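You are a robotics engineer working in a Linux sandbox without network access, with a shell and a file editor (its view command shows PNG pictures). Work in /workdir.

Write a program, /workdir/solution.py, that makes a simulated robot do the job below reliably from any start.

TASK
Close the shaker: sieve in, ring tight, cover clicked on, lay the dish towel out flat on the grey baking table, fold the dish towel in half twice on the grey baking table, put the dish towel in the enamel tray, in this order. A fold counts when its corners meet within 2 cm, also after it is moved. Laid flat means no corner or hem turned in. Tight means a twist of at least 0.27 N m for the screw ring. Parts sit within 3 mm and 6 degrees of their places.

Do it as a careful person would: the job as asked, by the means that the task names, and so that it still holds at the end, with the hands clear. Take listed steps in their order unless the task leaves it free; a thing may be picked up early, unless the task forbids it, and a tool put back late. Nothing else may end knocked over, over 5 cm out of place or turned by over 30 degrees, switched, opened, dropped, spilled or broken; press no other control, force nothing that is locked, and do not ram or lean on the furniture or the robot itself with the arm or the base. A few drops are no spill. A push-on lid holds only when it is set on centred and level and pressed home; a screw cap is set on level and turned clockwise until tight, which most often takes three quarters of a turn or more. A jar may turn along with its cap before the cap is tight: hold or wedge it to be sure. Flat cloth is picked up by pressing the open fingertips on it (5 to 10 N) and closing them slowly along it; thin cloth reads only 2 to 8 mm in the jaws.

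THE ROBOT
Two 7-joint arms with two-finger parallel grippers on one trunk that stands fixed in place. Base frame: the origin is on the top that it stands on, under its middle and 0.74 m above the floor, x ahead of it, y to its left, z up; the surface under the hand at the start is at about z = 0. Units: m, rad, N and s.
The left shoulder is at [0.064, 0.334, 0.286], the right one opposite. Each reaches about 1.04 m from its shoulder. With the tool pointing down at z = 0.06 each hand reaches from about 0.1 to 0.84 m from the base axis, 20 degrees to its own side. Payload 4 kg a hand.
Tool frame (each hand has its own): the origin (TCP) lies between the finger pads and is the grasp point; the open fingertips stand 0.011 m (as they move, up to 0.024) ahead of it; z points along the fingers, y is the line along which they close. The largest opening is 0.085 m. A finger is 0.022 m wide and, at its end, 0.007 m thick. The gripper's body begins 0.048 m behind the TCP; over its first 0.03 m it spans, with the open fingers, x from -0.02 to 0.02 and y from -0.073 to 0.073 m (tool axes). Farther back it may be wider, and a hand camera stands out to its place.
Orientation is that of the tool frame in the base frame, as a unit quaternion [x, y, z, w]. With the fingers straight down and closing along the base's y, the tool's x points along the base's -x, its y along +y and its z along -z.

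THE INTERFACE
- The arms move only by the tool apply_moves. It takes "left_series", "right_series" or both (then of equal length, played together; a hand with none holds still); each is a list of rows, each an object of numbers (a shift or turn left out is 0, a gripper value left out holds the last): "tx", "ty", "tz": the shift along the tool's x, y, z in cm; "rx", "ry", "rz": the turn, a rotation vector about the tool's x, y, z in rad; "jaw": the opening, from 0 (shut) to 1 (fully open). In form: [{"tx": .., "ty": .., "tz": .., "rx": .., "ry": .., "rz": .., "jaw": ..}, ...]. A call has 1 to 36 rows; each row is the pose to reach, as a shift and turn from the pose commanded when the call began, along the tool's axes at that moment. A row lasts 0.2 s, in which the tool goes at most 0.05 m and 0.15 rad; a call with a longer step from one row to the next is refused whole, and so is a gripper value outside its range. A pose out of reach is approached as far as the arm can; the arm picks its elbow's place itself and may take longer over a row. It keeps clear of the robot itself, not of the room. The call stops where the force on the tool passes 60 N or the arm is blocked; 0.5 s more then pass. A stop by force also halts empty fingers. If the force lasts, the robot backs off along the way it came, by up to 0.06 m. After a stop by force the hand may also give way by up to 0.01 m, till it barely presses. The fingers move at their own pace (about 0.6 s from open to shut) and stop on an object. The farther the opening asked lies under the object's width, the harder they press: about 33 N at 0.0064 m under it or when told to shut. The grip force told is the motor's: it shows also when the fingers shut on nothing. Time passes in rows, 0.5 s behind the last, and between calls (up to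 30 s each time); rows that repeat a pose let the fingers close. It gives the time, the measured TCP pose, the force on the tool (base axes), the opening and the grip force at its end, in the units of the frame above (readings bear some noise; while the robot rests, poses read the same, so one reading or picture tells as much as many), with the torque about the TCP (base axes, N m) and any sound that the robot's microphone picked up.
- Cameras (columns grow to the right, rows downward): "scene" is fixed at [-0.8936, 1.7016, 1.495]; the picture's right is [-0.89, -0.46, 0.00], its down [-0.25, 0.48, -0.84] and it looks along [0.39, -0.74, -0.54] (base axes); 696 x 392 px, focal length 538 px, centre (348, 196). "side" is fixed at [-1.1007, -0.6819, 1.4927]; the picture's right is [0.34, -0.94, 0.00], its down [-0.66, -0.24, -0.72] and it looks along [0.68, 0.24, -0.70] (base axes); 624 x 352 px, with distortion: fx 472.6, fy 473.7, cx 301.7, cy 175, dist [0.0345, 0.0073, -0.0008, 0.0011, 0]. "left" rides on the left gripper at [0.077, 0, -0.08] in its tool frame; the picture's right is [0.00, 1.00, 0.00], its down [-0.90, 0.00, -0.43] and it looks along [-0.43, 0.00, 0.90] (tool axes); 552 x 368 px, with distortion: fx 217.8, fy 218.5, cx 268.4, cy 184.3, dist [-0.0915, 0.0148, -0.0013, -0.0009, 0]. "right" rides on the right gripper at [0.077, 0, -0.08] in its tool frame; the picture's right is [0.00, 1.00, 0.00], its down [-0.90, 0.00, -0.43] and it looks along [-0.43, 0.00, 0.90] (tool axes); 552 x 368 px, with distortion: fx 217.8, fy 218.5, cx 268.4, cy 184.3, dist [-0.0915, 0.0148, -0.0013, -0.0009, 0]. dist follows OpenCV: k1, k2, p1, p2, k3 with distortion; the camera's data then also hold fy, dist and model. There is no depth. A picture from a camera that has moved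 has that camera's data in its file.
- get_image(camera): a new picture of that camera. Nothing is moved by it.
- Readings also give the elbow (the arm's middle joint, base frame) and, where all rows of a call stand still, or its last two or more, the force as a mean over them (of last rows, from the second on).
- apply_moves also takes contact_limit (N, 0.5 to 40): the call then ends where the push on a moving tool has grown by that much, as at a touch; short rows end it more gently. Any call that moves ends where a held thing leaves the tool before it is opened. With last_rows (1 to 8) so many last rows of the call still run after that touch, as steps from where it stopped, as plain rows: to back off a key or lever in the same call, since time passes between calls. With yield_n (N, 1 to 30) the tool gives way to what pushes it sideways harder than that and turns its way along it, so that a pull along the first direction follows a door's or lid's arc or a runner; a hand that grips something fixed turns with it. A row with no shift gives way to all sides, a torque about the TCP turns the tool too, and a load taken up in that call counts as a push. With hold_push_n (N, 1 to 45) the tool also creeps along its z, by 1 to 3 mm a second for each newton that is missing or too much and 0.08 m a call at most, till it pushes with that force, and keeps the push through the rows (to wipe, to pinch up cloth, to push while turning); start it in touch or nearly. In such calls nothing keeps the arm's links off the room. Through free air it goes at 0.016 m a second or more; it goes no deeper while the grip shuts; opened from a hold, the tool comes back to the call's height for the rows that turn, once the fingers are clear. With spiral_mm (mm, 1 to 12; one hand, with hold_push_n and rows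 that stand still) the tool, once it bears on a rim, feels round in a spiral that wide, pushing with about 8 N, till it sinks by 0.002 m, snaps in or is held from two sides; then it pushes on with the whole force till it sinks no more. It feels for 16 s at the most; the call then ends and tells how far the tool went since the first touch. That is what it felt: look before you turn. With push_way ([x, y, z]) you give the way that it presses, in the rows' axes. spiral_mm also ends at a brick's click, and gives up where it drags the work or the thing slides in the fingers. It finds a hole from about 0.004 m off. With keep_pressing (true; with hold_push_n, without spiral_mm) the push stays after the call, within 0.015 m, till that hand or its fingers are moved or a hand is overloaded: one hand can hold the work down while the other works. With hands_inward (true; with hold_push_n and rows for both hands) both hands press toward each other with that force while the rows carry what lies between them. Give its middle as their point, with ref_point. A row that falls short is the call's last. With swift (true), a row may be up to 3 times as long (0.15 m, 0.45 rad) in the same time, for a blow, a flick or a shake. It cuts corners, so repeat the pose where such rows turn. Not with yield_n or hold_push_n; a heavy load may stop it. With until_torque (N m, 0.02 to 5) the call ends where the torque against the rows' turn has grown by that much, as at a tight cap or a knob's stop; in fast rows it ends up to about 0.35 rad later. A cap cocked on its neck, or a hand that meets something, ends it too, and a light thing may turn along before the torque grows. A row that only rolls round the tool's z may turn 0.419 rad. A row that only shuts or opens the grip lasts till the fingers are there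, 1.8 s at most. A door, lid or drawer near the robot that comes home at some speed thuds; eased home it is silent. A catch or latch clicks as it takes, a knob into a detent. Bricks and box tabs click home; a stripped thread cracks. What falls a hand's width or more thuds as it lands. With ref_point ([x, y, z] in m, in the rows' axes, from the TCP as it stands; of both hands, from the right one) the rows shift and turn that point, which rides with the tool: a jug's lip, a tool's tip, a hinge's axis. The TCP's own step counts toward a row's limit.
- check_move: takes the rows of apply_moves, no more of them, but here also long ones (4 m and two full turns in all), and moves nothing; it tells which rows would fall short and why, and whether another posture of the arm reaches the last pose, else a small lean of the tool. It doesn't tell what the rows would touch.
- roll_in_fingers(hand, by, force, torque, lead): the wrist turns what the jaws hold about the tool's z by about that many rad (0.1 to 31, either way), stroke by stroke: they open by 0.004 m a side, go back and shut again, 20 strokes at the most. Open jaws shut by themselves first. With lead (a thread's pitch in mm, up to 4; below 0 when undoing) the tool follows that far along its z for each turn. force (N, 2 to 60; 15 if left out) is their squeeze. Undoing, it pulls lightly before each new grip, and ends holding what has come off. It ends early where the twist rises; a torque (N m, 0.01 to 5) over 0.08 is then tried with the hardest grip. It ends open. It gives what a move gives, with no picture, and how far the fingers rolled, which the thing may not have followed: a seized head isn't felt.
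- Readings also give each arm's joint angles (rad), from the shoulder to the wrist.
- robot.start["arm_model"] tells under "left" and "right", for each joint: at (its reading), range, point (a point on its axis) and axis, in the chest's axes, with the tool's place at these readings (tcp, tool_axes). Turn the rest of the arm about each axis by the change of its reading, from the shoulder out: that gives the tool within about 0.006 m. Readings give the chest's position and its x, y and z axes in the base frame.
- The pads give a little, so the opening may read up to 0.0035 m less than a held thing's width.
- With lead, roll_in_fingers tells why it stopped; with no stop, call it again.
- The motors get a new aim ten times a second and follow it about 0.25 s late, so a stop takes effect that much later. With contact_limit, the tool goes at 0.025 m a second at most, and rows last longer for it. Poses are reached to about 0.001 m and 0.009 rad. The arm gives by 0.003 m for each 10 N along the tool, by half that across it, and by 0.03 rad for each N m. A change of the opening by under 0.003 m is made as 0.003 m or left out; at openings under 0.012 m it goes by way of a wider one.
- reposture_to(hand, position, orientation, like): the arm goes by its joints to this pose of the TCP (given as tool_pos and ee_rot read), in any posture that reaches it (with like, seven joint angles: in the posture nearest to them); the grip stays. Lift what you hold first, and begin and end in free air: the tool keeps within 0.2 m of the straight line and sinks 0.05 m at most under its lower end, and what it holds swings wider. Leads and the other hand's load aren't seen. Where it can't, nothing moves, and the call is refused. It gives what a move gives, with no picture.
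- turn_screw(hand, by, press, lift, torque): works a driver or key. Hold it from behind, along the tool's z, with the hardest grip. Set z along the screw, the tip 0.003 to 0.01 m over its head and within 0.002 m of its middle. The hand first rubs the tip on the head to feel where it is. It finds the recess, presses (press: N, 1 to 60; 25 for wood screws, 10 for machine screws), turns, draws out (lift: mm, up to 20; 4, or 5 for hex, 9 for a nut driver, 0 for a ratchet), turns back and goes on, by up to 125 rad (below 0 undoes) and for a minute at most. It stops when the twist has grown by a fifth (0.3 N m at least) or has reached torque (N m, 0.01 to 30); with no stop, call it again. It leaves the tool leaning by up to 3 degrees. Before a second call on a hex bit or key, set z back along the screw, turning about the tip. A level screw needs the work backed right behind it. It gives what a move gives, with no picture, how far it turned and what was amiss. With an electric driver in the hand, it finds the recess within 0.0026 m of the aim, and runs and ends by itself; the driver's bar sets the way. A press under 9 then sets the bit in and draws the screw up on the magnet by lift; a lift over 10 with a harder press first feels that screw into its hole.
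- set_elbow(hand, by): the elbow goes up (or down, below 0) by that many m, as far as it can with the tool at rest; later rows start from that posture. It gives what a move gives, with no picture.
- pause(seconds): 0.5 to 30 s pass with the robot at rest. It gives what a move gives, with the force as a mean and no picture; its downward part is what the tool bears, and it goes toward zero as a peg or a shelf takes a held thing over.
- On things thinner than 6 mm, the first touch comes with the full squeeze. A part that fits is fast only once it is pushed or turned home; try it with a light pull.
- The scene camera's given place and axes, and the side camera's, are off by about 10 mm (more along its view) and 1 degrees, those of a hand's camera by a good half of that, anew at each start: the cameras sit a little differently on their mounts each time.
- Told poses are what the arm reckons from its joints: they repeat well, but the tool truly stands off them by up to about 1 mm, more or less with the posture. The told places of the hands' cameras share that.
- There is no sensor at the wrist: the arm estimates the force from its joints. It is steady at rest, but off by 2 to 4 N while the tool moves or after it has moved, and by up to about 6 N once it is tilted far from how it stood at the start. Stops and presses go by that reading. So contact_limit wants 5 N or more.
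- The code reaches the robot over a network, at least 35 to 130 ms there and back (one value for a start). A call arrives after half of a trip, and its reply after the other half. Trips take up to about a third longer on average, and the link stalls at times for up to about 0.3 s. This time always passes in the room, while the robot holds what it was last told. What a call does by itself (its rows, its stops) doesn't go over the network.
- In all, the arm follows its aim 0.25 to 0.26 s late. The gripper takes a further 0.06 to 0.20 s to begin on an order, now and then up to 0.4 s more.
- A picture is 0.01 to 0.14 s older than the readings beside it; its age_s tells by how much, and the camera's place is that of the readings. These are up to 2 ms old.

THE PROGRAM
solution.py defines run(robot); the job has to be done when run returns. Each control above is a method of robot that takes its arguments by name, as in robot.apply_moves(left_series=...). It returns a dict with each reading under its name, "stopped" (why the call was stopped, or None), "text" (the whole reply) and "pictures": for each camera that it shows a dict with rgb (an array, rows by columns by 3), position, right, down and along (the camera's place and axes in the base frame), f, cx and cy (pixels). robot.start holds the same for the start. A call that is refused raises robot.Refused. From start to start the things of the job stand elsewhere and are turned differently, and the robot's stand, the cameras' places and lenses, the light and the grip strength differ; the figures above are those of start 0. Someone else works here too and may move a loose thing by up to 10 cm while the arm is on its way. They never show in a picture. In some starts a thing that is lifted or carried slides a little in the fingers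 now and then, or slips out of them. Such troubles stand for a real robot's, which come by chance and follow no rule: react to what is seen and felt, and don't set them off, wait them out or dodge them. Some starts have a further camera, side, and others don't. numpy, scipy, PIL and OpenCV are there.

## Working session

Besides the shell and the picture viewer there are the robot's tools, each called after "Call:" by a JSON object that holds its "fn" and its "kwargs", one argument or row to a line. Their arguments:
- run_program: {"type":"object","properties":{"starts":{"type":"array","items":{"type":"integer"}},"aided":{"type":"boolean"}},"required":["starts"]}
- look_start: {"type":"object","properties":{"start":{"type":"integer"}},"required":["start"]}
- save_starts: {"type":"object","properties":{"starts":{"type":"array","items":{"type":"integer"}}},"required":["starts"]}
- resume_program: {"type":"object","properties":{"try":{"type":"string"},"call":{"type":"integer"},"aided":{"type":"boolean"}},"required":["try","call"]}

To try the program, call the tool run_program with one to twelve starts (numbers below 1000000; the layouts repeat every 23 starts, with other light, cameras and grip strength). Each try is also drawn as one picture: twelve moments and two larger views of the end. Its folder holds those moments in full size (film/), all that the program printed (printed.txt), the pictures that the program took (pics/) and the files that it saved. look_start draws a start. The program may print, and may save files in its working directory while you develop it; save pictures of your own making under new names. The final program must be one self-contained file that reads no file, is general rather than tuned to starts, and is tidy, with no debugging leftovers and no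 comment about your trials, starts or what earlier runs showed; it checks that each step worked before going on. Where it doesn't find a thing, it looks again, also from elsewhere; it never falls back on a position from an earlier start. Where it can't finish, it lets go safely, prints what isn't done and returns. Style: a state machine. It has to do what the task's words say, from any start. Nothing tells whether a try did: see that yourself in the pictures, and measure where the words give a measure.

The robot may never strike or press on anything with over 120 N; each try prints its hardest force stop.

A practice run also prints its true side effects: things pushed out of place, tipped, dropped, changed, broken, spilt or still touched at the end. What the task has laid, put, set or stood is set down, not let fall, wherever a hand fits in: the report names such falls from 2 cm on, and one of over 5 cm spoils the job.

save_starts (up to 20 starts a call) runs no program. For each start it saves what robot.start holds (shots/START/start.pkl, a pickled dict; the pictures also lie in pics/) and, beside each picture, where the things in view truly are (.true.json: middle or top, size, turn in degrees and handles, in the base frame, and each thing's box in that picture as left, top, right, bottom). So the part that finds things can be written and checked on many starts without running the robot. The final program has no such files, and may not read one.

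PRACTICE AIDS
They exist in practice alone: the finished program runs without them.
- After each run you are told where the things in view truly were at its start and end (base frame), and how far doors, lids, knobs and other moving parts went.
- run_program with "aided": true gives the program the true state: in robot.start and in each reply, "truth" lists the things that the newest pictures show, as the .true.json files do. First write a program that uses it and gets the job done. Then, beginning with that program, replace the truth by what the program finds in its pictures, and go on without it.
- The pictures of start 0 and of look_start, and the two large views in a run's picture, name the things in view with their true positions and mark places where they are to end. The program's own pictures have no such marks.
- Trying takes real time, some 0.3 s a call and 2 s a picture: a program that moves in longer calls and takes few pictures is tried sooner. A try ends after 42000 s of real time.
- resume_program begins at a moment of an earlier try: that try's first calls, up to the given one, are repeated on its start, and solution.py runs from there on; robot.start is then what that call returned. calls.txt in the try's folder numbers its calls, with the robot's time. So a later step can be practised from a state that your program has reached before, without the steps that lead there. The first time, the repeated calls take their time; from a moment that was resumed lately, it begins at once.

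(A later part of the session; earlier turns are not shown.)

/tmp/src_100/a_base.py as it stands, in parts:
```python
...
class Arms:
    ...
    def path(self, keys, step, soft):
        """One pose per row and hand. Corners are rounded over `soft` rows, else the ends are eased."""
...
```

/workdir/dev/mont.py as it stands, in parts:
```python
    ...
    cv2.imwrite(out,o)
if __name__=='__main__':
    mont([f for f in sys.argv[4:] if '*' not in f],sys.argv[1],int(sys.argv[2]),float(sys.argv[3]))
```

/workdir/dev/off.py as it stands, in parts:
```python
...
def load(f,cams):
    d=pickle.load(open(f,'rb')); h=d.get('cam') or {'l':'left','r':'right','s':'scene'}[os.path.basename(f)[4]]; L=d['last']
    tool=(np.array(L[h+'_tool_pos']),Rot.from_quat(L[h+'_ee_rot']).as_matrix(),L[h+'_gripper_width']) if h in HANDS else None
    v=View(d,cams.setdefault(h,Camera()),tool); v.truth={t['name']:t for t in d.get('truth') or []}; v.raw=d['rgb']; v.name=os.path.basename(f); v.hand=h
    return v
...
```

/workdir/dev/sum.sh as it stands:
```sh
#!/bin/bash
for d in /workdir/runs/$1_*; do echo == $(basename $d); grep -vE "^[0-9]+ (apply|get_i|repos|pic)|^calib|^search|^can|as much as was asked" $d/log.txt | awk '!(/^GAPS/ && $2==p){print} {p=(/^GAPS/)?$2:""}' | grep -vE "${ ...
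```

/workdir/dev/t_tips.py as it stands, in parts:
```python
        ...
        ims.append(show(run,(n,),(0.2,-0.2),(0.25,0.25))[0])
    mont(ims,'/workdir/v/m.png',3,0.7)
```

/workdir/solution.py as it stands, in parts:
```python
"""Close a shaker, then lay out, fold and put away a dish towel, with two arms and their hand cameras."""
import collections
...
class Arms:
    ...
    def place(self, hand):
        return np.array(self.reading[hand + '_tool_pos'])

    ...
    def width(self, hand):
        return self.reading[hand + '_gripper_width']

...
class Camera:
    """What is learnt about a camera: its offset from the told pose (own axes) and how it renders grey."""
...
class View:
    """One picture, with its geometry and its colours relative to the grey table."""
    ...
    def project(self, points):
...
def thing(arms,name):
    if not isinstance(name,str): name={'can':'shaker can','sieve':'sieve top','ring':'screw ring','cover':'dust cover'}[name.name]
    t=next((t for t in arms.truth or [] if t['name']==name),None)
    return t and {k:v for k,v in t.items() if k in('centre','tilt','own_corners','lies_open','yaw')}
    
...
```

```bash
cd /workdir/runs; for s in 100 107 109 120; do echo == $s; awk '/^STATE first fold/{f=1} f' 100_start$s/log.txt | grep -E "^(GAPS|RECT|CENTRED|FAILED|INSIDE|STATE (first|second|put|untangle))" | awk '/^STATE untangle/{s=1} /^STATE first/{s=0} !s' | cut -c1-165; done
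```

```text
== 100
STATE first fold call 355 t 579.9
GAPS shut (348 -241 1) (363 198 1) (688 210 1) (679 -224 16) 01:439 32:434 03:331 12:325 02:564 13:527 0.93
GAPS closed (348 -241 1) (364 198 1) (689 210 1) (679 -223 16) 01:439 32:433 03:331 12:325 02:565 13:526 0.92
GAPS apex (282 -211 36) (293 -208 40) (622 -197 27) (611 -224 39) 01:12 32:31 03:329 12:329 02:340 13:318 0.06
GAPS landed (280 -98 1) (298 -82 7) (624 -96 4) (612 -88 18) 01:24 32:20 03:332 12:326 02:344 13:314 0.5
GAPS survey (280 -98 1) (298 -82 7) (624 -96 3) (612 -88 18) 01:24 32:20 03:332 12:326 02:344 13:314 0.51
RECT [[277, -100], [622, -103], [627, 142], [285, 149]] sides [345, 245, 342, 249] bulge 6 skew 3 blunt [10, 8, 2, 4]
STATE second fold call 374 t 605.5
CENTRED [[456, 145, 0], [450, -102, 0]] [-1.7, -4.3, -1.2, -6.1]
GAPS shut (297 -99 1) (314 -83 7) (610 -96 3) (598 -87 18) 01:24 32:21 03:301 12:296 02:313 13:284 0.46
GAPS closed (297 -98 1) (315 -82 7) (608 -97 3) (596 -89 18) 01:24 32:20 03:299 12:293 02:311 13:281 0.46
GAPS apex (542 199 33) (530 192 35) (532 213 25) (520 227 38) 01:14 32:22 03:35 12:23 02:18 13:36 0.06
GAPS landed (559 63 4) (536 62 1) (544 78 6) (535 64 22) 01:23 32:23 03:30 12:18 02:21 13:21 0.26
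GAPS survey (559 63 4) (536 62 1) (544 78 6) (535 64 22) 01:23 32:23 03:30 12:18 02:21 13:21 0.26
RECT [[325, -113], [563, -93], [558, 82], [312, 59]] sides [239, 175, 247, 173] bulge 7 skew 9 blunt [1, 2, 15, 2]
STATE put away call 398 t 642.5
GAPS shut (538 47 5) (515 45 1) (522 61 6) (513 47 22) 01:23 32:23 03:30 12:18 02:21 13:21 0.24
GAPS towed (223 -558 14) (205 -547 5) (199 -548 11) (193 -565 27) 01:22 32:24 03:33 12:8 02:26 13:30 0.24
GAPS survey (223 -558 14) (205 -546 5) (200 -548 11) (194 -565 27) 01:23 32:24 03:32 12:8 02:25 13:31 0.26
RECT [[9, -764], [253, -713], [218, -545], [-35, -613]] sides [249, 172, 262, 157] bulge 10 skew -3 blunt [10, 12, 15, 1]
INSIDE -0.0047 True
== 107
STATE first fold call 201 t 375.3
GAPS shut (677 -228 3) (669 212 16) (345 225 8) (352 -209 1) 01:440 32:434 03:325 12:324 02:561 13:527 0.93
GAPS closed (677 -229 3) (669 212 16) (345 225 8) (352 -209 1) 01:441 32:434 03:325 12:324 02:562 13:527 0.93
GAPS apex (627 -208 30) (607 -181 40) (288 -190 30) (298 -198 40) 01:35 32:16 03:329 12:319 02:339 13:309 0.06
GAPS landed (626 -100 6) (608 -83 1) (282 -94 1) (300 -91 3) 01:25 32:18 03:326 12:326 02:344 13:308 0.5
GAPS survey (626 -100 6) (608 -83 1) (282 -94 1) (300 -91 3) 01:25 32:18 03:326 12:326 02:344 13:308 0.51
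RECT [[284, -98], [622, -105], [622, 144], [284, 146]] sides [338, 249, 338, 244] bulge 7 skew -5 blunt [5, 8, 3, 2]
STATE second fold call 220 t 405.4
CENTRED [[453, 143, 0], [453, -101, 0]] [0.3, 2.0, 0.5, 4.1]
GAPS shut (613 -99 6) (595 -82 1) (301 -95 1) (318 -92 3) 01:25 32:17 03:295 12:294 02:312 13:277 0.48
GAPS closed (606 -99 6) (589 -82 1) (299 -95 1) (316 -92 3) 01:24 32:17 03:290 12:290 02:307 13:273 0.46
GAPS apex (537 218 29) (527 197 33) (537 195 25) (522 194 35) 01:23 32:18 03:28 12:12 02:23 13:6 0.06
GAPS landed (551 75 10) (533 62 4) (548 76 5) (541 50 2) 01:23 32:27 03:28 12:20 02:5 13:14 0.26
GAPS survey (551 75 10) (533 62 4) (548 77 5) (541 50 2) 01:23 32:28 03:28 12:21 02:6 13:14 0.26
RECT [[329, -116], [569, -95], [548, 80], [303, 54]] sides [242, 176, 247, 172] bulge 39 skew -9 blunt [3, 3, 6, 8]
FAILED inspect quarter the corners do not meet
GAPS survey (551 75 10) (533 62 4) (548 77 5) (541 50 2) 01:23 32:28 03:28 12:21 02:6 13:14 0.26
RECT [[332, -113], [578, -89], [552, 82], [308, 53]] sides [248, 173, 245, 167] bulge 10 skew -10 blunt [0, 8, 11, 5]
STATE first fold call 380 t 665.6
GAPS shut (661 -231 11) (635 195 13) (318 210 4) (324 -228 1) 01:426 32:438 03:337 12:317 02:558 13:525 0.9
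GAPS closed (661 -231 11) (635 195 13) (318 211 5) (325 -228 1) 01:426 32:439 03:336 12:317 02:559 13:524 0.91
GAPS apex (630 -208 33) (606 -176 47) (289 -194 33) (297 -198 42) 01:42 32:12 03:333 12:317 02:341 13:309 0.06
GAPS landed (627 -97 19) (611 -81 1) (284 -89 1) (290 -94 2) 01:28 32:7 03:337 12:327 02:343 13:321 0.5
GAPS survey (627 -97 19) (611 -81 1) (284 -89 1) (290 -94 2) 01:28 32:7 03:337 12:327 02:343 13:321 0.52
RECT [[290, -94], [631, -98], [627, 142], [287, 143]] sides [341, 240, 340, 237] bulge 7 skew -7 blunt [3, 7, 1, 2]
STATE second fold call 400 t 691.8
CENTRED [[457, 143, 0], [461, -101, 0]] [-2.0, 2.0, 2.0, 7.5]
GAPS shut (612 -98 19) (597 -82 1) (302 -90 1) (307 -95 2) 01:28 32:7 03:305 12:295 02:310 13:290 0.46
GAPS closed (612 -95 20) (597 -80 1) (303 -91 1) (307 -94 2) 01:28 32:5 03:305 12:294 02:309 13:290 0.47
GAPS apex (531 226 25) (519 197 32) (531 199 15) (529 195 25) 01:32 32:10 03:31 12:20 02:28 13:12 0.06
GAPS landed (546 74 24) (530 66 3) (544 82 1) (543 54 3) 01:27 32:28 03:29 12:21 02:24 13:17 0.26
GAPS survey (546 75 24) (530 67 3) (543 83 1) (542 55 3) 01:27 32:28 03:29 12:20 02:24 13:16 0.26
RECT [[327, -110], [565, -91], [544, 86], [297, 57]] sides [239, 178, 249, 170] bulge 6 skew -11 blunt [3, 1, 6, 12]
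STATE put away call 425 t 728.8
GAPS shut (533 67 24) (521 61 3) (534 78 1) (534 50 3) 01:24 32:28 03:27 12:21 02:25 13:17 0.25
GAPS towed (287 -581 30) (275 -581 9) (295 -568 6) (281 -592 7) 01:24 32:27 03:26 12:24 02:28 13:12 0.26
GAPS survey (287 -582 30) (275 -581 9) (295 -568 6) (281 -592 7) 01:24 32:27 03:25 12:24 02:28 13:12 0.27
RECT [[20, -666], [248, -738], [296, -569], [63, -512]] sides [239, 175, 240, 159] bulge 7 skew 0 blunt [3, 5, 4, 3]
INSIDE -0.0064 True
== 109
STATE first fold call 258 t 490.9
GAPS shut (678 -224 1) (655 219 15) (328 228 2) (337 -215 3) 01:443 32:443 03:341 12:327 02:571 13:538 0.91
GAPS closed (678 -224 1) (654 219 15) (327 227 2) (337 -215 3) 01:443 32:442 03:341 12:327 02:571 13:537 0.91
GAPS apex (632 -207 30) (610 -190 38) (284 -195 33) (296 -216 37) 01:28 32:24 03:336 12:326 02:348 13:315 0.07
GAPS landed (633 -100 2) (610 -86 1) (281 -95 1) (293 -96 7) 01:26 32:13 03:340 12:329 02:352 13:317 0.5
GAPS survey (633 -100 2) (610 -86 1) (281 -95 1) (293 -96 7) 01:26 32:13 03:340 12:329 02:352 13:317 0.5
RECT [[281, -100], [628, -102], [631, 143], [284, 141]] sides [347, 244, 347, 241] bulge 9 skew 4 blunt [3, 6, 7, 1]
STATE second fold call 278 t 516.0
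CENTRED [[458, 141, 0], [455, -102, 0]] [2.3, 5.4, 0.8, 1.7]
GAPS shut (617 -100 1) (595 -86 1) (302 -100 1) (313 -99 7) 01:26 32:12 03:304 12:293 02:315 13:282 0.47
GAPS closed (613 -98 2) (594 -83 1) (300 -100 1) (311 -99 6) 01:24 32:12 03:302 12:294 02:313 13:283 0.46
GAPS apex (535 219 28) (528 189 38) (537 187 22) (533 181 32) 01:32 32:12 03:38 12:18 02:32 13:11 0.07
GAPS landed (550 75 7) (539 61 5) (550 80 4) (553 65 1) 01:17 32:15 03:12 12:21 02:5 13:15 0.26
GAPS survey (550 76 8) (538 62 5) (549 81 4) (553 66 1) 01:18 32:15 03:12 12:21 02:6 13:16 0.26
RECT [[331, -117], [564, -91], [554, 85], [306, 48]] sides [235, 176, 251, 167] bulge 7 skew 7 blunt [3, 2, 8, 0]
STATE put away call 302 t 555.3
GAPS shut (530 60 11) (526 54 5) (537 74 4) (541 59 1) 01:9 32:15 03:14 12:22 02:17 13:16 0.25
GAPS towed (237 -556 16) (236 -559 9) (242 -537 9) (253 -555 5) 01:7 32:21 03:19 12:22 02:20 13:17 0.26
GAPS survey (237 -556 16) (236 -559 8) (242 -537 9) (253 -555 5) 01:8 32:21 03:19 12:22 02:20 13:17 0.27
RECT [[102, -797], [326, -704], [244, -539], [32, -660]] sides [243, 184, 244, 154] bulge 8 skew -2 blunt [15, 12, 2, 5]
INSIDE -0.0215 True
== 120
STATE first fold call 329 t 563.0
GAPS shut (688 -226 2) (683 213 14) (355 232 2) (352 -222 7) 01:439 32:454 03:336 12:328 02:566 13:546 0.92
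GAPS closed (688 -225 2) (682 214 14) (353 232 2) (352 -222 7) 01:439 32:454 03:336 12:329 02:566 13:546 0.92
GAPS apex (624 -221 31) (610 -196 35) (288 -184 28) (290 -213 30) 01:28 32:29 03:334 12:322 02:338 13:320 0.05
GAPS landed (622 -100 8) (604 -87 1) (277 -92 1) (286 -98 8) 01:23 32:12 03:336 12:327 02:345 13:318 0.51
GAPS survey (622 -100 8) (604 -86 1) (276 -92 1) (286 -98 8) 01:23 32:13 03:336 12:328 02:346 13:318 0.51
RECT [[279, -96], [623, -99], [623, 141], [287, 140]] sides [344, 240, 337, 236] bulge 4 skew 5 blunt [5, 9, 0, 1]
STATE second fold call 348 t 588.8
CENTRED [[455, 141, 0], [451, -100, 0]] [4.5, 6.5, 1.0, 3.9]
GAPS shut (608 -100 7) (590 -86 1) (295 -94 1) (304 -99 8) 01:23 32:12 03:304 12:295 02:313 13:286 0.46
GAPS closed (604 -98 7) (589 -84 1) (300 -100 1) (311 -105 9) 01:21 32:14 03:293 12:289 02:304 13:278 0.46
GAPS apex (534 240 34) (510 213 28) (528 216 12) (538 202 30) 01:36 32:24 03:38 12:24 02:33 13:30 0.06
GAPS landed (550 72 8) (522 67 4) (541 87 3) (555 65 1) 01:28 32:26 03:11 12:27 02:18 13:33 0.26
GAPS survey (550 73 9) (522 67 4) (541 87 3) (555 65 1) 01:29 32:26 03:12 12:27 02:17 13:33 0.27
RECT [[327, -118], [565, -88], [552, 94], [309, 51]] sides [240, 183, 247, 170] bulge 5 skew 15 blunt [6, 1, 12, 7]
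STATE put away call 372 t 629.8
GAPS shut (533 63 9) (509 60 4) (527 80 4) (541 59 1) 01:24 32:25 03:12 12:26 02:18 13:32 0.26
GAPS towed (291 -664 19) (277 -655 8) (301 -646 13) (296 -671 22) 01:19 32:27 03:9 12:26 02:21 13:28 0.26
GAPS survey (292 -664 18) (277 -655 8) (301 -647 13) (296 -671 22) 01:20 32:26 03:9 12:25 02:19 13:28 0.27
RECT [[17, -718], [234, -813], [306, -650], [69, -560]] sides [236, 178, 254, 167] bulge 7 skew -5 blunt [6, 5, 6, 5]
INSIDE -0.0028 True
```

```bash
cd /workdir/runs; for s in 100 107 109 120 102; do echo == $s; awk '/^STATE smooth/{f=1} f' 100_start$s/log.txt | awk '/^STATE smooth/{s=1;print;next} /^STATE (untangle|spread|first)/{s=0;print} s' | grep -E "^(CORNER|RECT|STATE (smooth|spread|first|square))" | sed -e "s/[][,'()]//g" -e 's/CORNER/ /' -e 's/RECT.*sides/  R/' | cut -c1-120; done
```

```text
== 100
STATE smooth call 250 t 420.3
  left 671 231 reach -7 -8 breadth 26 13 height 2 true c1 d 16 z 13
  right 660 -242 reach 14 -4 breadth 5 14 height 22 true c0 d -1 z 21
  right 660 -242 reach -8 -53 breadth 8 6 height 47 true c0 d 39 z 9
  right 660 -242 reach -74 -76 breadth 14 4 height 3 true c0 d 80 z 14
  right 660 -242 reach -72 -75 breadth 15 9 height 4 true c0 d 68 z 14
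  left 334 245 reach -6 -5 breadth 8 8 height -1 true c2 d 3 z 1
  right 340 -244 reach -5 -3 breadth 10 8 height -2 true c3 d 2 z 1
  R 471 340 497 276 bulge 19 skew -30 blunt 24 12 0 12
STATE spread call 294 t 481.9
STATE smooth call 312 t 512.6
  left 670 236 reach -4 -3 breadth 10 8 height -1 true c2 d 4 z 1
  right 666 -254 reach -8 -10 breadth 27 13 height 3 true c3 d 17 z 16
  left 338 236 reach -5 -7 breadth 11 17 height 2 true c1 d 18 z 1
  right 331 -250 reach -3 -3 breadth 17 10 height 1 true c0 d -2 z 1
  R 490 332 486 336 bulge 9 skew -3 blunt 15 7 8 7
STATE square up call 328 t 530.2
  R 493 334 489 335 bulge 8 skew 4 blunt 14 6 9 5
STATE square up call 337 t 546.6
  R 492 336 486 335 bulge 5 skew -5 blunt 13 7 10 5
STATE square up call 346 t 563.4
  R 491 334 489 339 bulge 6 skew 3 blunt 14 5 9 6
  R 489 337 490 341 bulge 5 skew 0 blunt 14 7 10 7
STATE first fold call 355 t 579.9
== 107
STATE smooth call 166 t 330.1
  left 662 234 reach -4 -5 breadth 16 10 height 1 true c1 d 13 z 16
  right 669 -251 reach -5 -9 breadth 8 14 height 5 true c0 d 11 z 17
  right 669 -251 reach -1 -1 breadth 6 10 height 0 true c0 d -2 z 10
  left 325 238 reach -1 -4 breadth 7 13 height 3 true c2 d 5 z 8
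  right 338 -238 reach -8 -6 breadth 25 23 height -3 true c3 d 16 z 1
  R 489 338 476 332 bulge 7 skew 29 blunt 8 7 7 10
STATE square up call 192 t 359.3
  R 492 337 486 336 bulge 5 skew 2 blunt 8 8 7 12
  R 491 339 484 335 bulge 6 skew -4 blunt 6 9 3 14
STATE first fold call 201 t 375.3
STATE spread call 299 t 546.1
STATE spread call 319 t 584.5
STATE smooth call 337 t 609.6
  left 656 247 reach -9 -12 breadth 23 35 height 4 true c1 d 26 z 13
  right 669 -240 reach -10 -4 breadth 6 10 height -9 true c0 d 2 z 11
  left 323 241 reach 0 0 breadth 7 10 height 0 true c2 d -1 z 4
  right 334 -246 reach -13 -15 breadth 13 29 height 3 true c3 d 25 z 1
  right 334 -246 reach -9 -12 breadth 37 54 height 4 true c3 d 29 z 1
  right 334 -246 reach -6 -10 breadth 53 58 height 6 true c3 d 27 z 1
  right 334 -246 reach -1 2 breadth 8 12 height -4 true c3 d -4 z 1
  R 487 332 491 339 bulge 6 skew -1 blunt 6 16 4 17
  R 485 338 485 340 bulge 8 skew 4 blunt 6 18 4 14
STATE first fold call 380 t 665.6
== 109
STATE smooth call 233 t 461.4
  left 668 248 reach -9 -10 breadth 17 8 height 2 true c1 d 17 z 15
  right 668 -244 reach -2 -2 breadth 8 16 height 0 true c0 d -4 z 1
  left 326 246 reach 0 -2 breadth 13 8 height 2 true c2 d 1 z 1
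  right 331 -241 reach 0 -10 breadth 8 16 height 10 true c3 d 11 z 13
  right 331 -241 reach -6 -8 breadth 10 10 height 2 true c3 d 7 z 2
  R 493 342 490 337 bulge 5 skew 0 blunt 5 13 2 12
  R 489 341 486 339 bulge 6 skew -2 blunt 2 12 1 10
STATE first fold call 258 t 490.9
== 120
STATE smooth call 214 t 391.5
  left 675 269 reach -11 -9 breadth 8 8 height -2 true c2 d 8 z 1
  right 666 -218 reach -7 -13 breadth 7 10 height 9 true c3 d 13 z 13
  right 666 -218 reach -5 -2 breadth 23 10 height -4 true c3 d 1 z 1
  left 343 248 reach 2 2 breadth 8 17 height -1 true c1 d -10 z 1
  right 329 -219 reach -3 0 breadth 25 11 height -3 true c0 d -5 z 1
  R 486 332 469 336 bulge 6 skew -29 blunt 5 10 1 7
STATE square up call 240 t 422.1
  R 491 337 482 341 bulge 5 skew -8 blunt 7 6 5 7
STATE square up call 249 t 438.3
  R 491 335 482 339 bulge 5 skew 0 blunt 8 5 4 6
STATE spread call 258 t 453.9
STATE smooth call 276 t 478.5
  left 675 239 reach -10 -12 breadth 25 11 height 3 true c1 d 15 z 14
  right 664 -244 reach -2 -2 breadth 11 10 height 0 true c0 d -2 z 4
  left 335 247 reach -2 -3 breadth 7 8 height 1 true c2 d 0 z 4
  right 328 -244 reach -2 -3 breadth 7 10 height 1 true c3 d 1 z 7
  R 483 339 491 336 bulge 5 skew -4 blunt 6 10 4 8
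STATE square up call 293 t 498.6
  R 484 339 489 335 bulge 7 skew 6 blunt 8 11 3 7
STATE square up call 302 t 513.9
  R 487 339 489 337 bulge 6 skew -5 blunt 6 11 1 6
STATE square up call 311 t 531.3
  R 486 335 486 338 bulge 5 skew 10 blunt 8 8 1 9
STATE square up call 320 t 547.5
  R 487 340 489 338 bulge 5 skew -3 blunt 6 11 2 7
  R 485 346 488 335 bulge 9 skew -6 blunt 5 15 2 4
STATE first fold call 329 t 563.0
== 102
STATE smooth call 289 t 558.8
  left 672 232 reach 0 0 breadth 10 8 height -1 true c2 d -1 z 1
  right 662 -256 reach -7 -12 breadth 19 31 height 7 true c3 d 19 z 18
  right 662 -256 reach 0 -3 breadth 7 10 height 3 true c3 d 4 z 7
  left 338 229 reach -7 -5 breadth 28 25 height -2 true c1 d 14 z 1
  right 323 -256 reach -5 -5 breadth 14 10 height 0 true c0 d 1 z 5
  R 489 333 486 340 bulge 5 skew -15 blunt 4 1 8 9
STATE spread call 319 t 594.7
STATE smooth call 337 t 624.9
  left 657 221 reach -7 -9 breadth 18 23 height 3 true c1 d 14 z 12
  right 630 -271 reach -3 -4 breadth 12 20 height 2 true c0 d 0 z 2
  left 326 241 reach 7 -6 breadth 9 26 height 13 true c2 d 5 z 18
  right 293 -243 reach -6 -6 breadth 11 12 height 0 true c3 d 6 z 5
  left 326 241 reach 15 12 breadth 8 9 height 3 true c2 d -14 z 6
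  R 481 329 482 336 bulge 6 skew 9 blunt 5 6 5 8
STATE square up call 362 t 655.0
  R 491 336 489 340 bulge 5 skew 3 blunt 7 8 5 8
STATE square up call 371 t 671.0
  R 492 339 488 339 bulge 6 skew -2 blunt 5 9 6 8
  R 494 340 485 340 bulge 6 skew -3 blunt 7 11 2 8
STATE first fold call 380 t 687.0
STATE spread call 440 t 786.0
STATE spread call 460 t 827.6
STATE smooth call 480 t 867.5
  left 662 203 reach -7 -16 breadth 7 6 height 11 true c3 d 15 z 13
  right 624 -283 reach 4 -2 breadth 8 10 height 7 true c2 d 2 z 10
  left 662 203 reach -12 -11 breadth 25 13 height -2 true c3 d 10 z 1
  right 624 -283 reach 1 -4 breadth 8 11 height 6 true c2 d 4 z 9
  right 624 -283 reach 1 -3 breadth 7 8 height 5 true c2 d 2 z 7
  left 330 219 reach 9 6 breadth 7 17 height 2 true c0 d -13 z 7
  right 292 -264 reach -9 -10 breadth 29 21 height 2 true c1 d 17 z 13
  R 488 332 485 332 bulge 7 skew -14 blunt 2 13 2 12
STATE square up call 521 t 914.7
  R 492 333 481 337 bulge 7 skew -2 blunt 3 13 2 11
  R 489 336 484 336 bulge 11 skew 3 blunt 2 10 4 12
STATE first fold call 530 t 930.0
```

```bash
cd /workdir; cat src/b_view.py; cat > dev/cset.py <<'E'
import re,glob,pickle,sys
def cases(runs):
    out=[]
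    for run in runs:
        pics={'left':[],'right':[]}
        for l in open(run+'/log.txt'):
            m=re.match(r'\d+ pic (p\d+)([lr])',l)
            if m: pics['left' if m[2]=='l' else 'right'].append(run+'/'+m[1]+m[2]+'.pkl')
            m=re.match(r"CORNER (\w+) \[(-?\d+), (-?\d+)\] reach \[(-?\d+), (-?\d+)\].*'(c\d)', 'd', (-?\d+), 'z', (-?\d+)",l)
            if m: out.append(dict(run=run,hand=m[1],corner=(int(m[2])/1000,int(m[3])/1000,0),c=m[6],d=int(m[7]),z=int(m[8]),files=pics[m[1]][-2:]))
    return out
E
python3 - <<'E'
import sys; sys.path.insert(0,'/workdir/dev'); from cset import *
import glob
r=[x[:-8] for x in sorted(glob.glob('/workdir/runs/*/log.txt'))]
c=cases(r); print(len(c)); import collections; print(collections.Counter(x['run'][-12:] for x in c))
E
```

```text
# ---------------------------------------------------------------- pictures

class Camera:
    """What is learnt about a camera: its offset from the told pose (own axes) and how it renders grey."""

    def __init__(self):
        self.mount, self.grey = np.zeros(6), None


class View:
    """One picture, with its geometry and its colours relative to the grey table."""

    def __init__(self, picture, camera, tool=None, load=None):
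        self.camera, self.tool, self.load = camera, tool, load
        self.told = np.array(picture['position'], float)
        self.told_axes = Rot.from_matrix(np.column_stack([picture[k] for k in ('right', 'down', 'along')])).as_matrix()
        self.focal = vec(picture['f'], picture.get('fy', picture['f']))
        self.centre = vec(picture['cx'], picture['cy'])
        self.dist = np.array(picture.get('dist', np.zeros(5)), float)
        rgb = picture['rgb'].astype(np.float32)
        level = rgb.mean(axis=2)
        bright = (level >= np.median(level)) & (rgb.max(axis=2) < 250)
        if camera.grey is None:
            camera.grey = np.median(rgb[bright] / level[bright, None], axis=0)
        self.rgb = rgb / (camera.grey * np.median(level[bright])).astype(np.float32)
        red, green, blue = cv2.split(cv2.GaussianBlur(self.rgb, (0, 0), 0.6))
        self.level = (red + green + blue) / 3
        self.redness = np.log((red + 0.06) / (green + 0.06))
        self.yellowness = np.log((green + 0.06) / (blue + 0.06))
        self.colour = cv2.merge([self.level, 1.5 * (red - green), 1.5 * (green - blue)])

    @property
    def place(self):
        return self.told + self.told_axes @ self.camera.mount[:3]

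    @property
    def axes(self):
        return self.told_axes @ turned(self.camera.mount[3:])

    def project(self, points):
        local = (points - self.place) @ self.axes
        flat = local[..., :2] / np.maximum(local[..., 2:], 1e-3)
        x, y = np.moveaxis(flat / np.maximum(norm(flat) / 2, 1)[..., None], -1, 0)
        k1, k2, p1, p2, k3 = self.dist
        r2 = x * x + y * y
        scale = 1 + r2 * (k1 + r2 * (k2 + r2 * k3))
        return np.stack([x * scale + 2 * p1 * x * y + p2 * (r2 + 2 * x * x),
                         y * scale + 2 * p2 * x * y + p1 * (r2 + 2 * y * y)], axis=-1) * self.focal + self.centre

    def rays(self, pixels):
        matrix = np.array([[self.focal[0], 0, self.centre[0]], [0, self.focal[1], self.centre[1]], [0, 0, 1]])
        flat = cv2.undistortPoints(np.array(pixels, float).reshape(-1, 1, 2), matrix, self.dist).reshape(-1, 2)
        return unit(np.c_[flat, np.ones(len(flat))] @ self.axes.T)

    def on_plane(self, pixels, height):
        rays = self.rays(pixels)
        return self.place + rays * ((height - self.place[2]) / np.minimum(rays[:, 2:], -1e-3))

    def clear(self, solids=(), margin=3):
        """1 where the picture is hidden neither by the hand's fingers and load nor by the hull of one of the solids."""
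        mask = np.ones(self.level.shape, np.uint8)
        solids = list(solids)
        if self.tool is not None:
            position, axes, width = self.tool
            tip, half = tip_ahead(width), width / 2
            sections = [(0.011, half, half + 0.008, tip), (0.011, half, half + 0.012, tip - 0.036),
                        (0.019, half - 0.006, half + 0.03, tip - 0.042), (0.02, 0, 0.075, -0.055)]
            solids += [] if self.load is None else [position + self.load @ axes.T]
            for side in (-1, 1):
                rims = [[(x * s, y * side, z) for s in (-1, 1) for y in (inner, outer)] for x, inner, outer, z in sections]
                solids += [position + np.array(a + b) @ axes.T for a, b in zip(rims, rims[1:])]
        for solid in solids:
            cv2.fillConvexPoly(mask, cv2.convexHull(np.round(self.project(solid)).astype(np.int32)), 0)
        return cv2.erode(mask, np.ones((2 * margin + 1,) * 2), borderValue=0).astype(np.float32)


def sample(image, pixels):
    """Values of an image at an array of pixel positions of any shape; 0 outside."""
    flat = pixels.reshape(-1, 2).astype(np.float32)
    grid = np.resize(flat, (-(-len(flat) // 1024), 1024, 2))
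    values = cv2.remap(image, grid[..., 0], grid[..., 1], cv2.INTER_LINEAR)
    return values.reshape(-1, *image.shape[2:])[:len(flat)].reshape(pixels.shape[:-1] + image.shape[2:])


def blobs(mask, least=1):
    """The connected parts of a mask, largest first."""
    _, labels, stats, _ = cv2.connectedComponentsWithStats(mask.astype(np.uint8))
    return [labels == i + 1 for i in np.argsort(-stats[1:, cv2.CC_STAT_AREA]) if stats[i + 1, cv2.CC_STAT_AREA] >= least]


def pixels_of(mask):
    return np.argwhere(mask)[:, ::-1].astype(float)


def edge_normals(view, points, along):
    """Pixels of points on a curve, and the curve's normals in the picture (to the right of `along`, seen from above)."""
    pixels = view.project(points)
    tangent = unit(view.project(points + along * 0.0005) - pixels)
    return pixels, np.stack([-tangent[..., 1], tangent[..., 0]], axis=-1)


def nearest_edges(image, pixels, normals, reach):
    """Offset along each normal to the best edge within reach, and its contrast. In a
    one-channel image only edges count that fall along the normal."""
    steps = np.arange(-reach - 1, reach + 1.01, 0.25)
    profile = sample(image, pixels[:, None] + steps[:, None] * normals[:, None])
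    fall = profile[:, :-6] - profile[:, 6:]
    contrast, steps = norm(fall) if fall.ndim == 3 else fall, steps[3:-3]
    peak = np.pad((contrast[:, 1:-1] >= contrast[:, :-2]) & (contrast[:, 1:-1] > contrast[:, 2:]), ((0, 0), (1, 1)))
    best = np.argmax(peak * contrast * np.exp(-(steps / reach) ** 2), axis=1).clip(1, len(steps) - 2)
    before, top, after = (contrast[np.arange(len(best)), best + i] for i in (-1, 0, 1))
    shift = np.clip((before - after) / np.minimum(2 * (before - 2 * top + after), -1e-6), -0.5, 0.5)
    return steps[best] + 0.25 * shift, top * peak[np.arange(len(best)), best]


def fit_outline(guess, outline, sights, reaches, prior, faint=0.05):
    """Fit a model's outline to the edges in pictures.

    outline(values, view) gives points, tangents and which of them show; sights are (view, image, clear mask);
    prior(values) gives further residuals. Returns the values and the share of the outline found in place."""
    values = np.array(guess, float)
    for reach in reaches:
        found, shown = [], 0
        for view, image, clear in sights:
            points, along, shows = outline(values, view)
            pixels, normals = edge_normals(view, points, along)
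            offset, contrast = nearest_edges(image, pixels, normals, reach)
            shows = shows & (sample(clear, pixels) > 0.9)
            weight = np.sqrt(np.clip(contrast / (3 * faint), 0, 1)) * (contrast > faint) * shows
            found.append((view, pixels + normals * offset[:, None], normals, weight))
            shown += shows.sum()

        def misses(v):
            return np.concatenate([((view.project(outline(v, view)[0]) - edge) * normals).sum(axis=1) * weight
                                   for view, edge, normals, weight in found])

        scale = 0.25 * reach
        values = least_squares(lambda v: np.r_[np.arcsinh(misses(v) / scale) * scale, prior(v)], values,
                               x_scale=0.01, max_nfev=12).x
    weights = np.concatenate([f[3] for f in found])
    return values, ((np.abs(misses(values)) < 0.8 * weights) & (weights > 0)).sum() / max(shown, 12)


class Eyes:
    """Takes pictures with the hand cameras."""

    def __init__(self, arms):
        self.arms, self.cameras = arms, {h: Camera() for h in HANDS}

    def look(self, hand, load=None):
        """A new view; load is the outline of what the hand holds, as points in the tool's frame."""
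        picture = self.arms.call('get_image', camera=hand)['pictures'][hand]
        keep(self.arms, hand, picture, self.cameras[hand])  # DEV
        return View(picture, self.cameras[hand], (self.arms.place(hand), self.arms.axes(hand), self.arms.width(hand)), load)

    def look_from(self, hand, position, axes, load=None):
        self.arms.travel(hand, position, axes, OPEN if load is None else None)
        return self.look(hand, load)

78
Counter({'100_start102': 17, 's/075_start4': 12, '100_start107': 12, '100_start100': 11, '100_start120': 9, 's/088_start4': 6, '100_start109': 5, 's/078_start4': 2, 's/079_start4': 2, 's/080_start4': 2})
```

```bash
cd /workdir; cat > dev/cshow.py <<'E'
import sys,glob,pickle; sys.path[:0]=['/workdir/dev','/workdir']
from cset import *
import solution as S
from solution import *
S.say=lambda *a:None
def view(f):
    d=pickle.load(open(f,'rb')); c=Camera(); c.mount,c.grey=d['mount'],d['grey']; h=d['cam']; r=d['last']
    v=View(d,c,(np.array(r[h+'_tool_pos']),Rot.from_quat(r[h+'_ee_rot']).as_matrix(),r[h+'_gripper_width'])); v.raw=d['rgb']
    t=next((t for t in d['truth'] or [] if t['name']=='dish towel'),None); v.corners=t and np.array(t['own_corners'])
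    return v
if __name__=='__main__':
    cs=[c for c in cases(sorted(glob.glob('/workdir/runs/100_*')))]
    cs=[c for c in cs if 9<c['d']<30][:18]+[c for c in cs if c['d']<=9][:10]
    tiles=[]
    for c in cs:
        pair=[]
        for f in c['files']:
            v=view(f); p=v.project(np.array(c['corner'])); s=45
            im=cv2.resize(cv2.getRectSubPix(v.raw[:,:,::-1].copy(),(2*s,2*s),tuple(map(float,p))),(230,230),interpolation=cv2.INTER_CUBIC)
            pair.append(im)
        im=np.hstack(pair); cv2.putText(im,'%s %s d%d z%d'%(c['run'][-3:],c['c'],c['d'],c['z']),(3,14),0,0.5,(255,0,0),1); tiles.append(im)
    while len(tiles)%4: tiles.append(tiles[0]*0)
    cv2.imwrite('/workdir/v/m.png',np.vstack([np.hstack(tiles[i:i+4]) for i in range(0,len(tiles),4)]))
E
python3 dev/cshow.py
```

```text
(no output)
```

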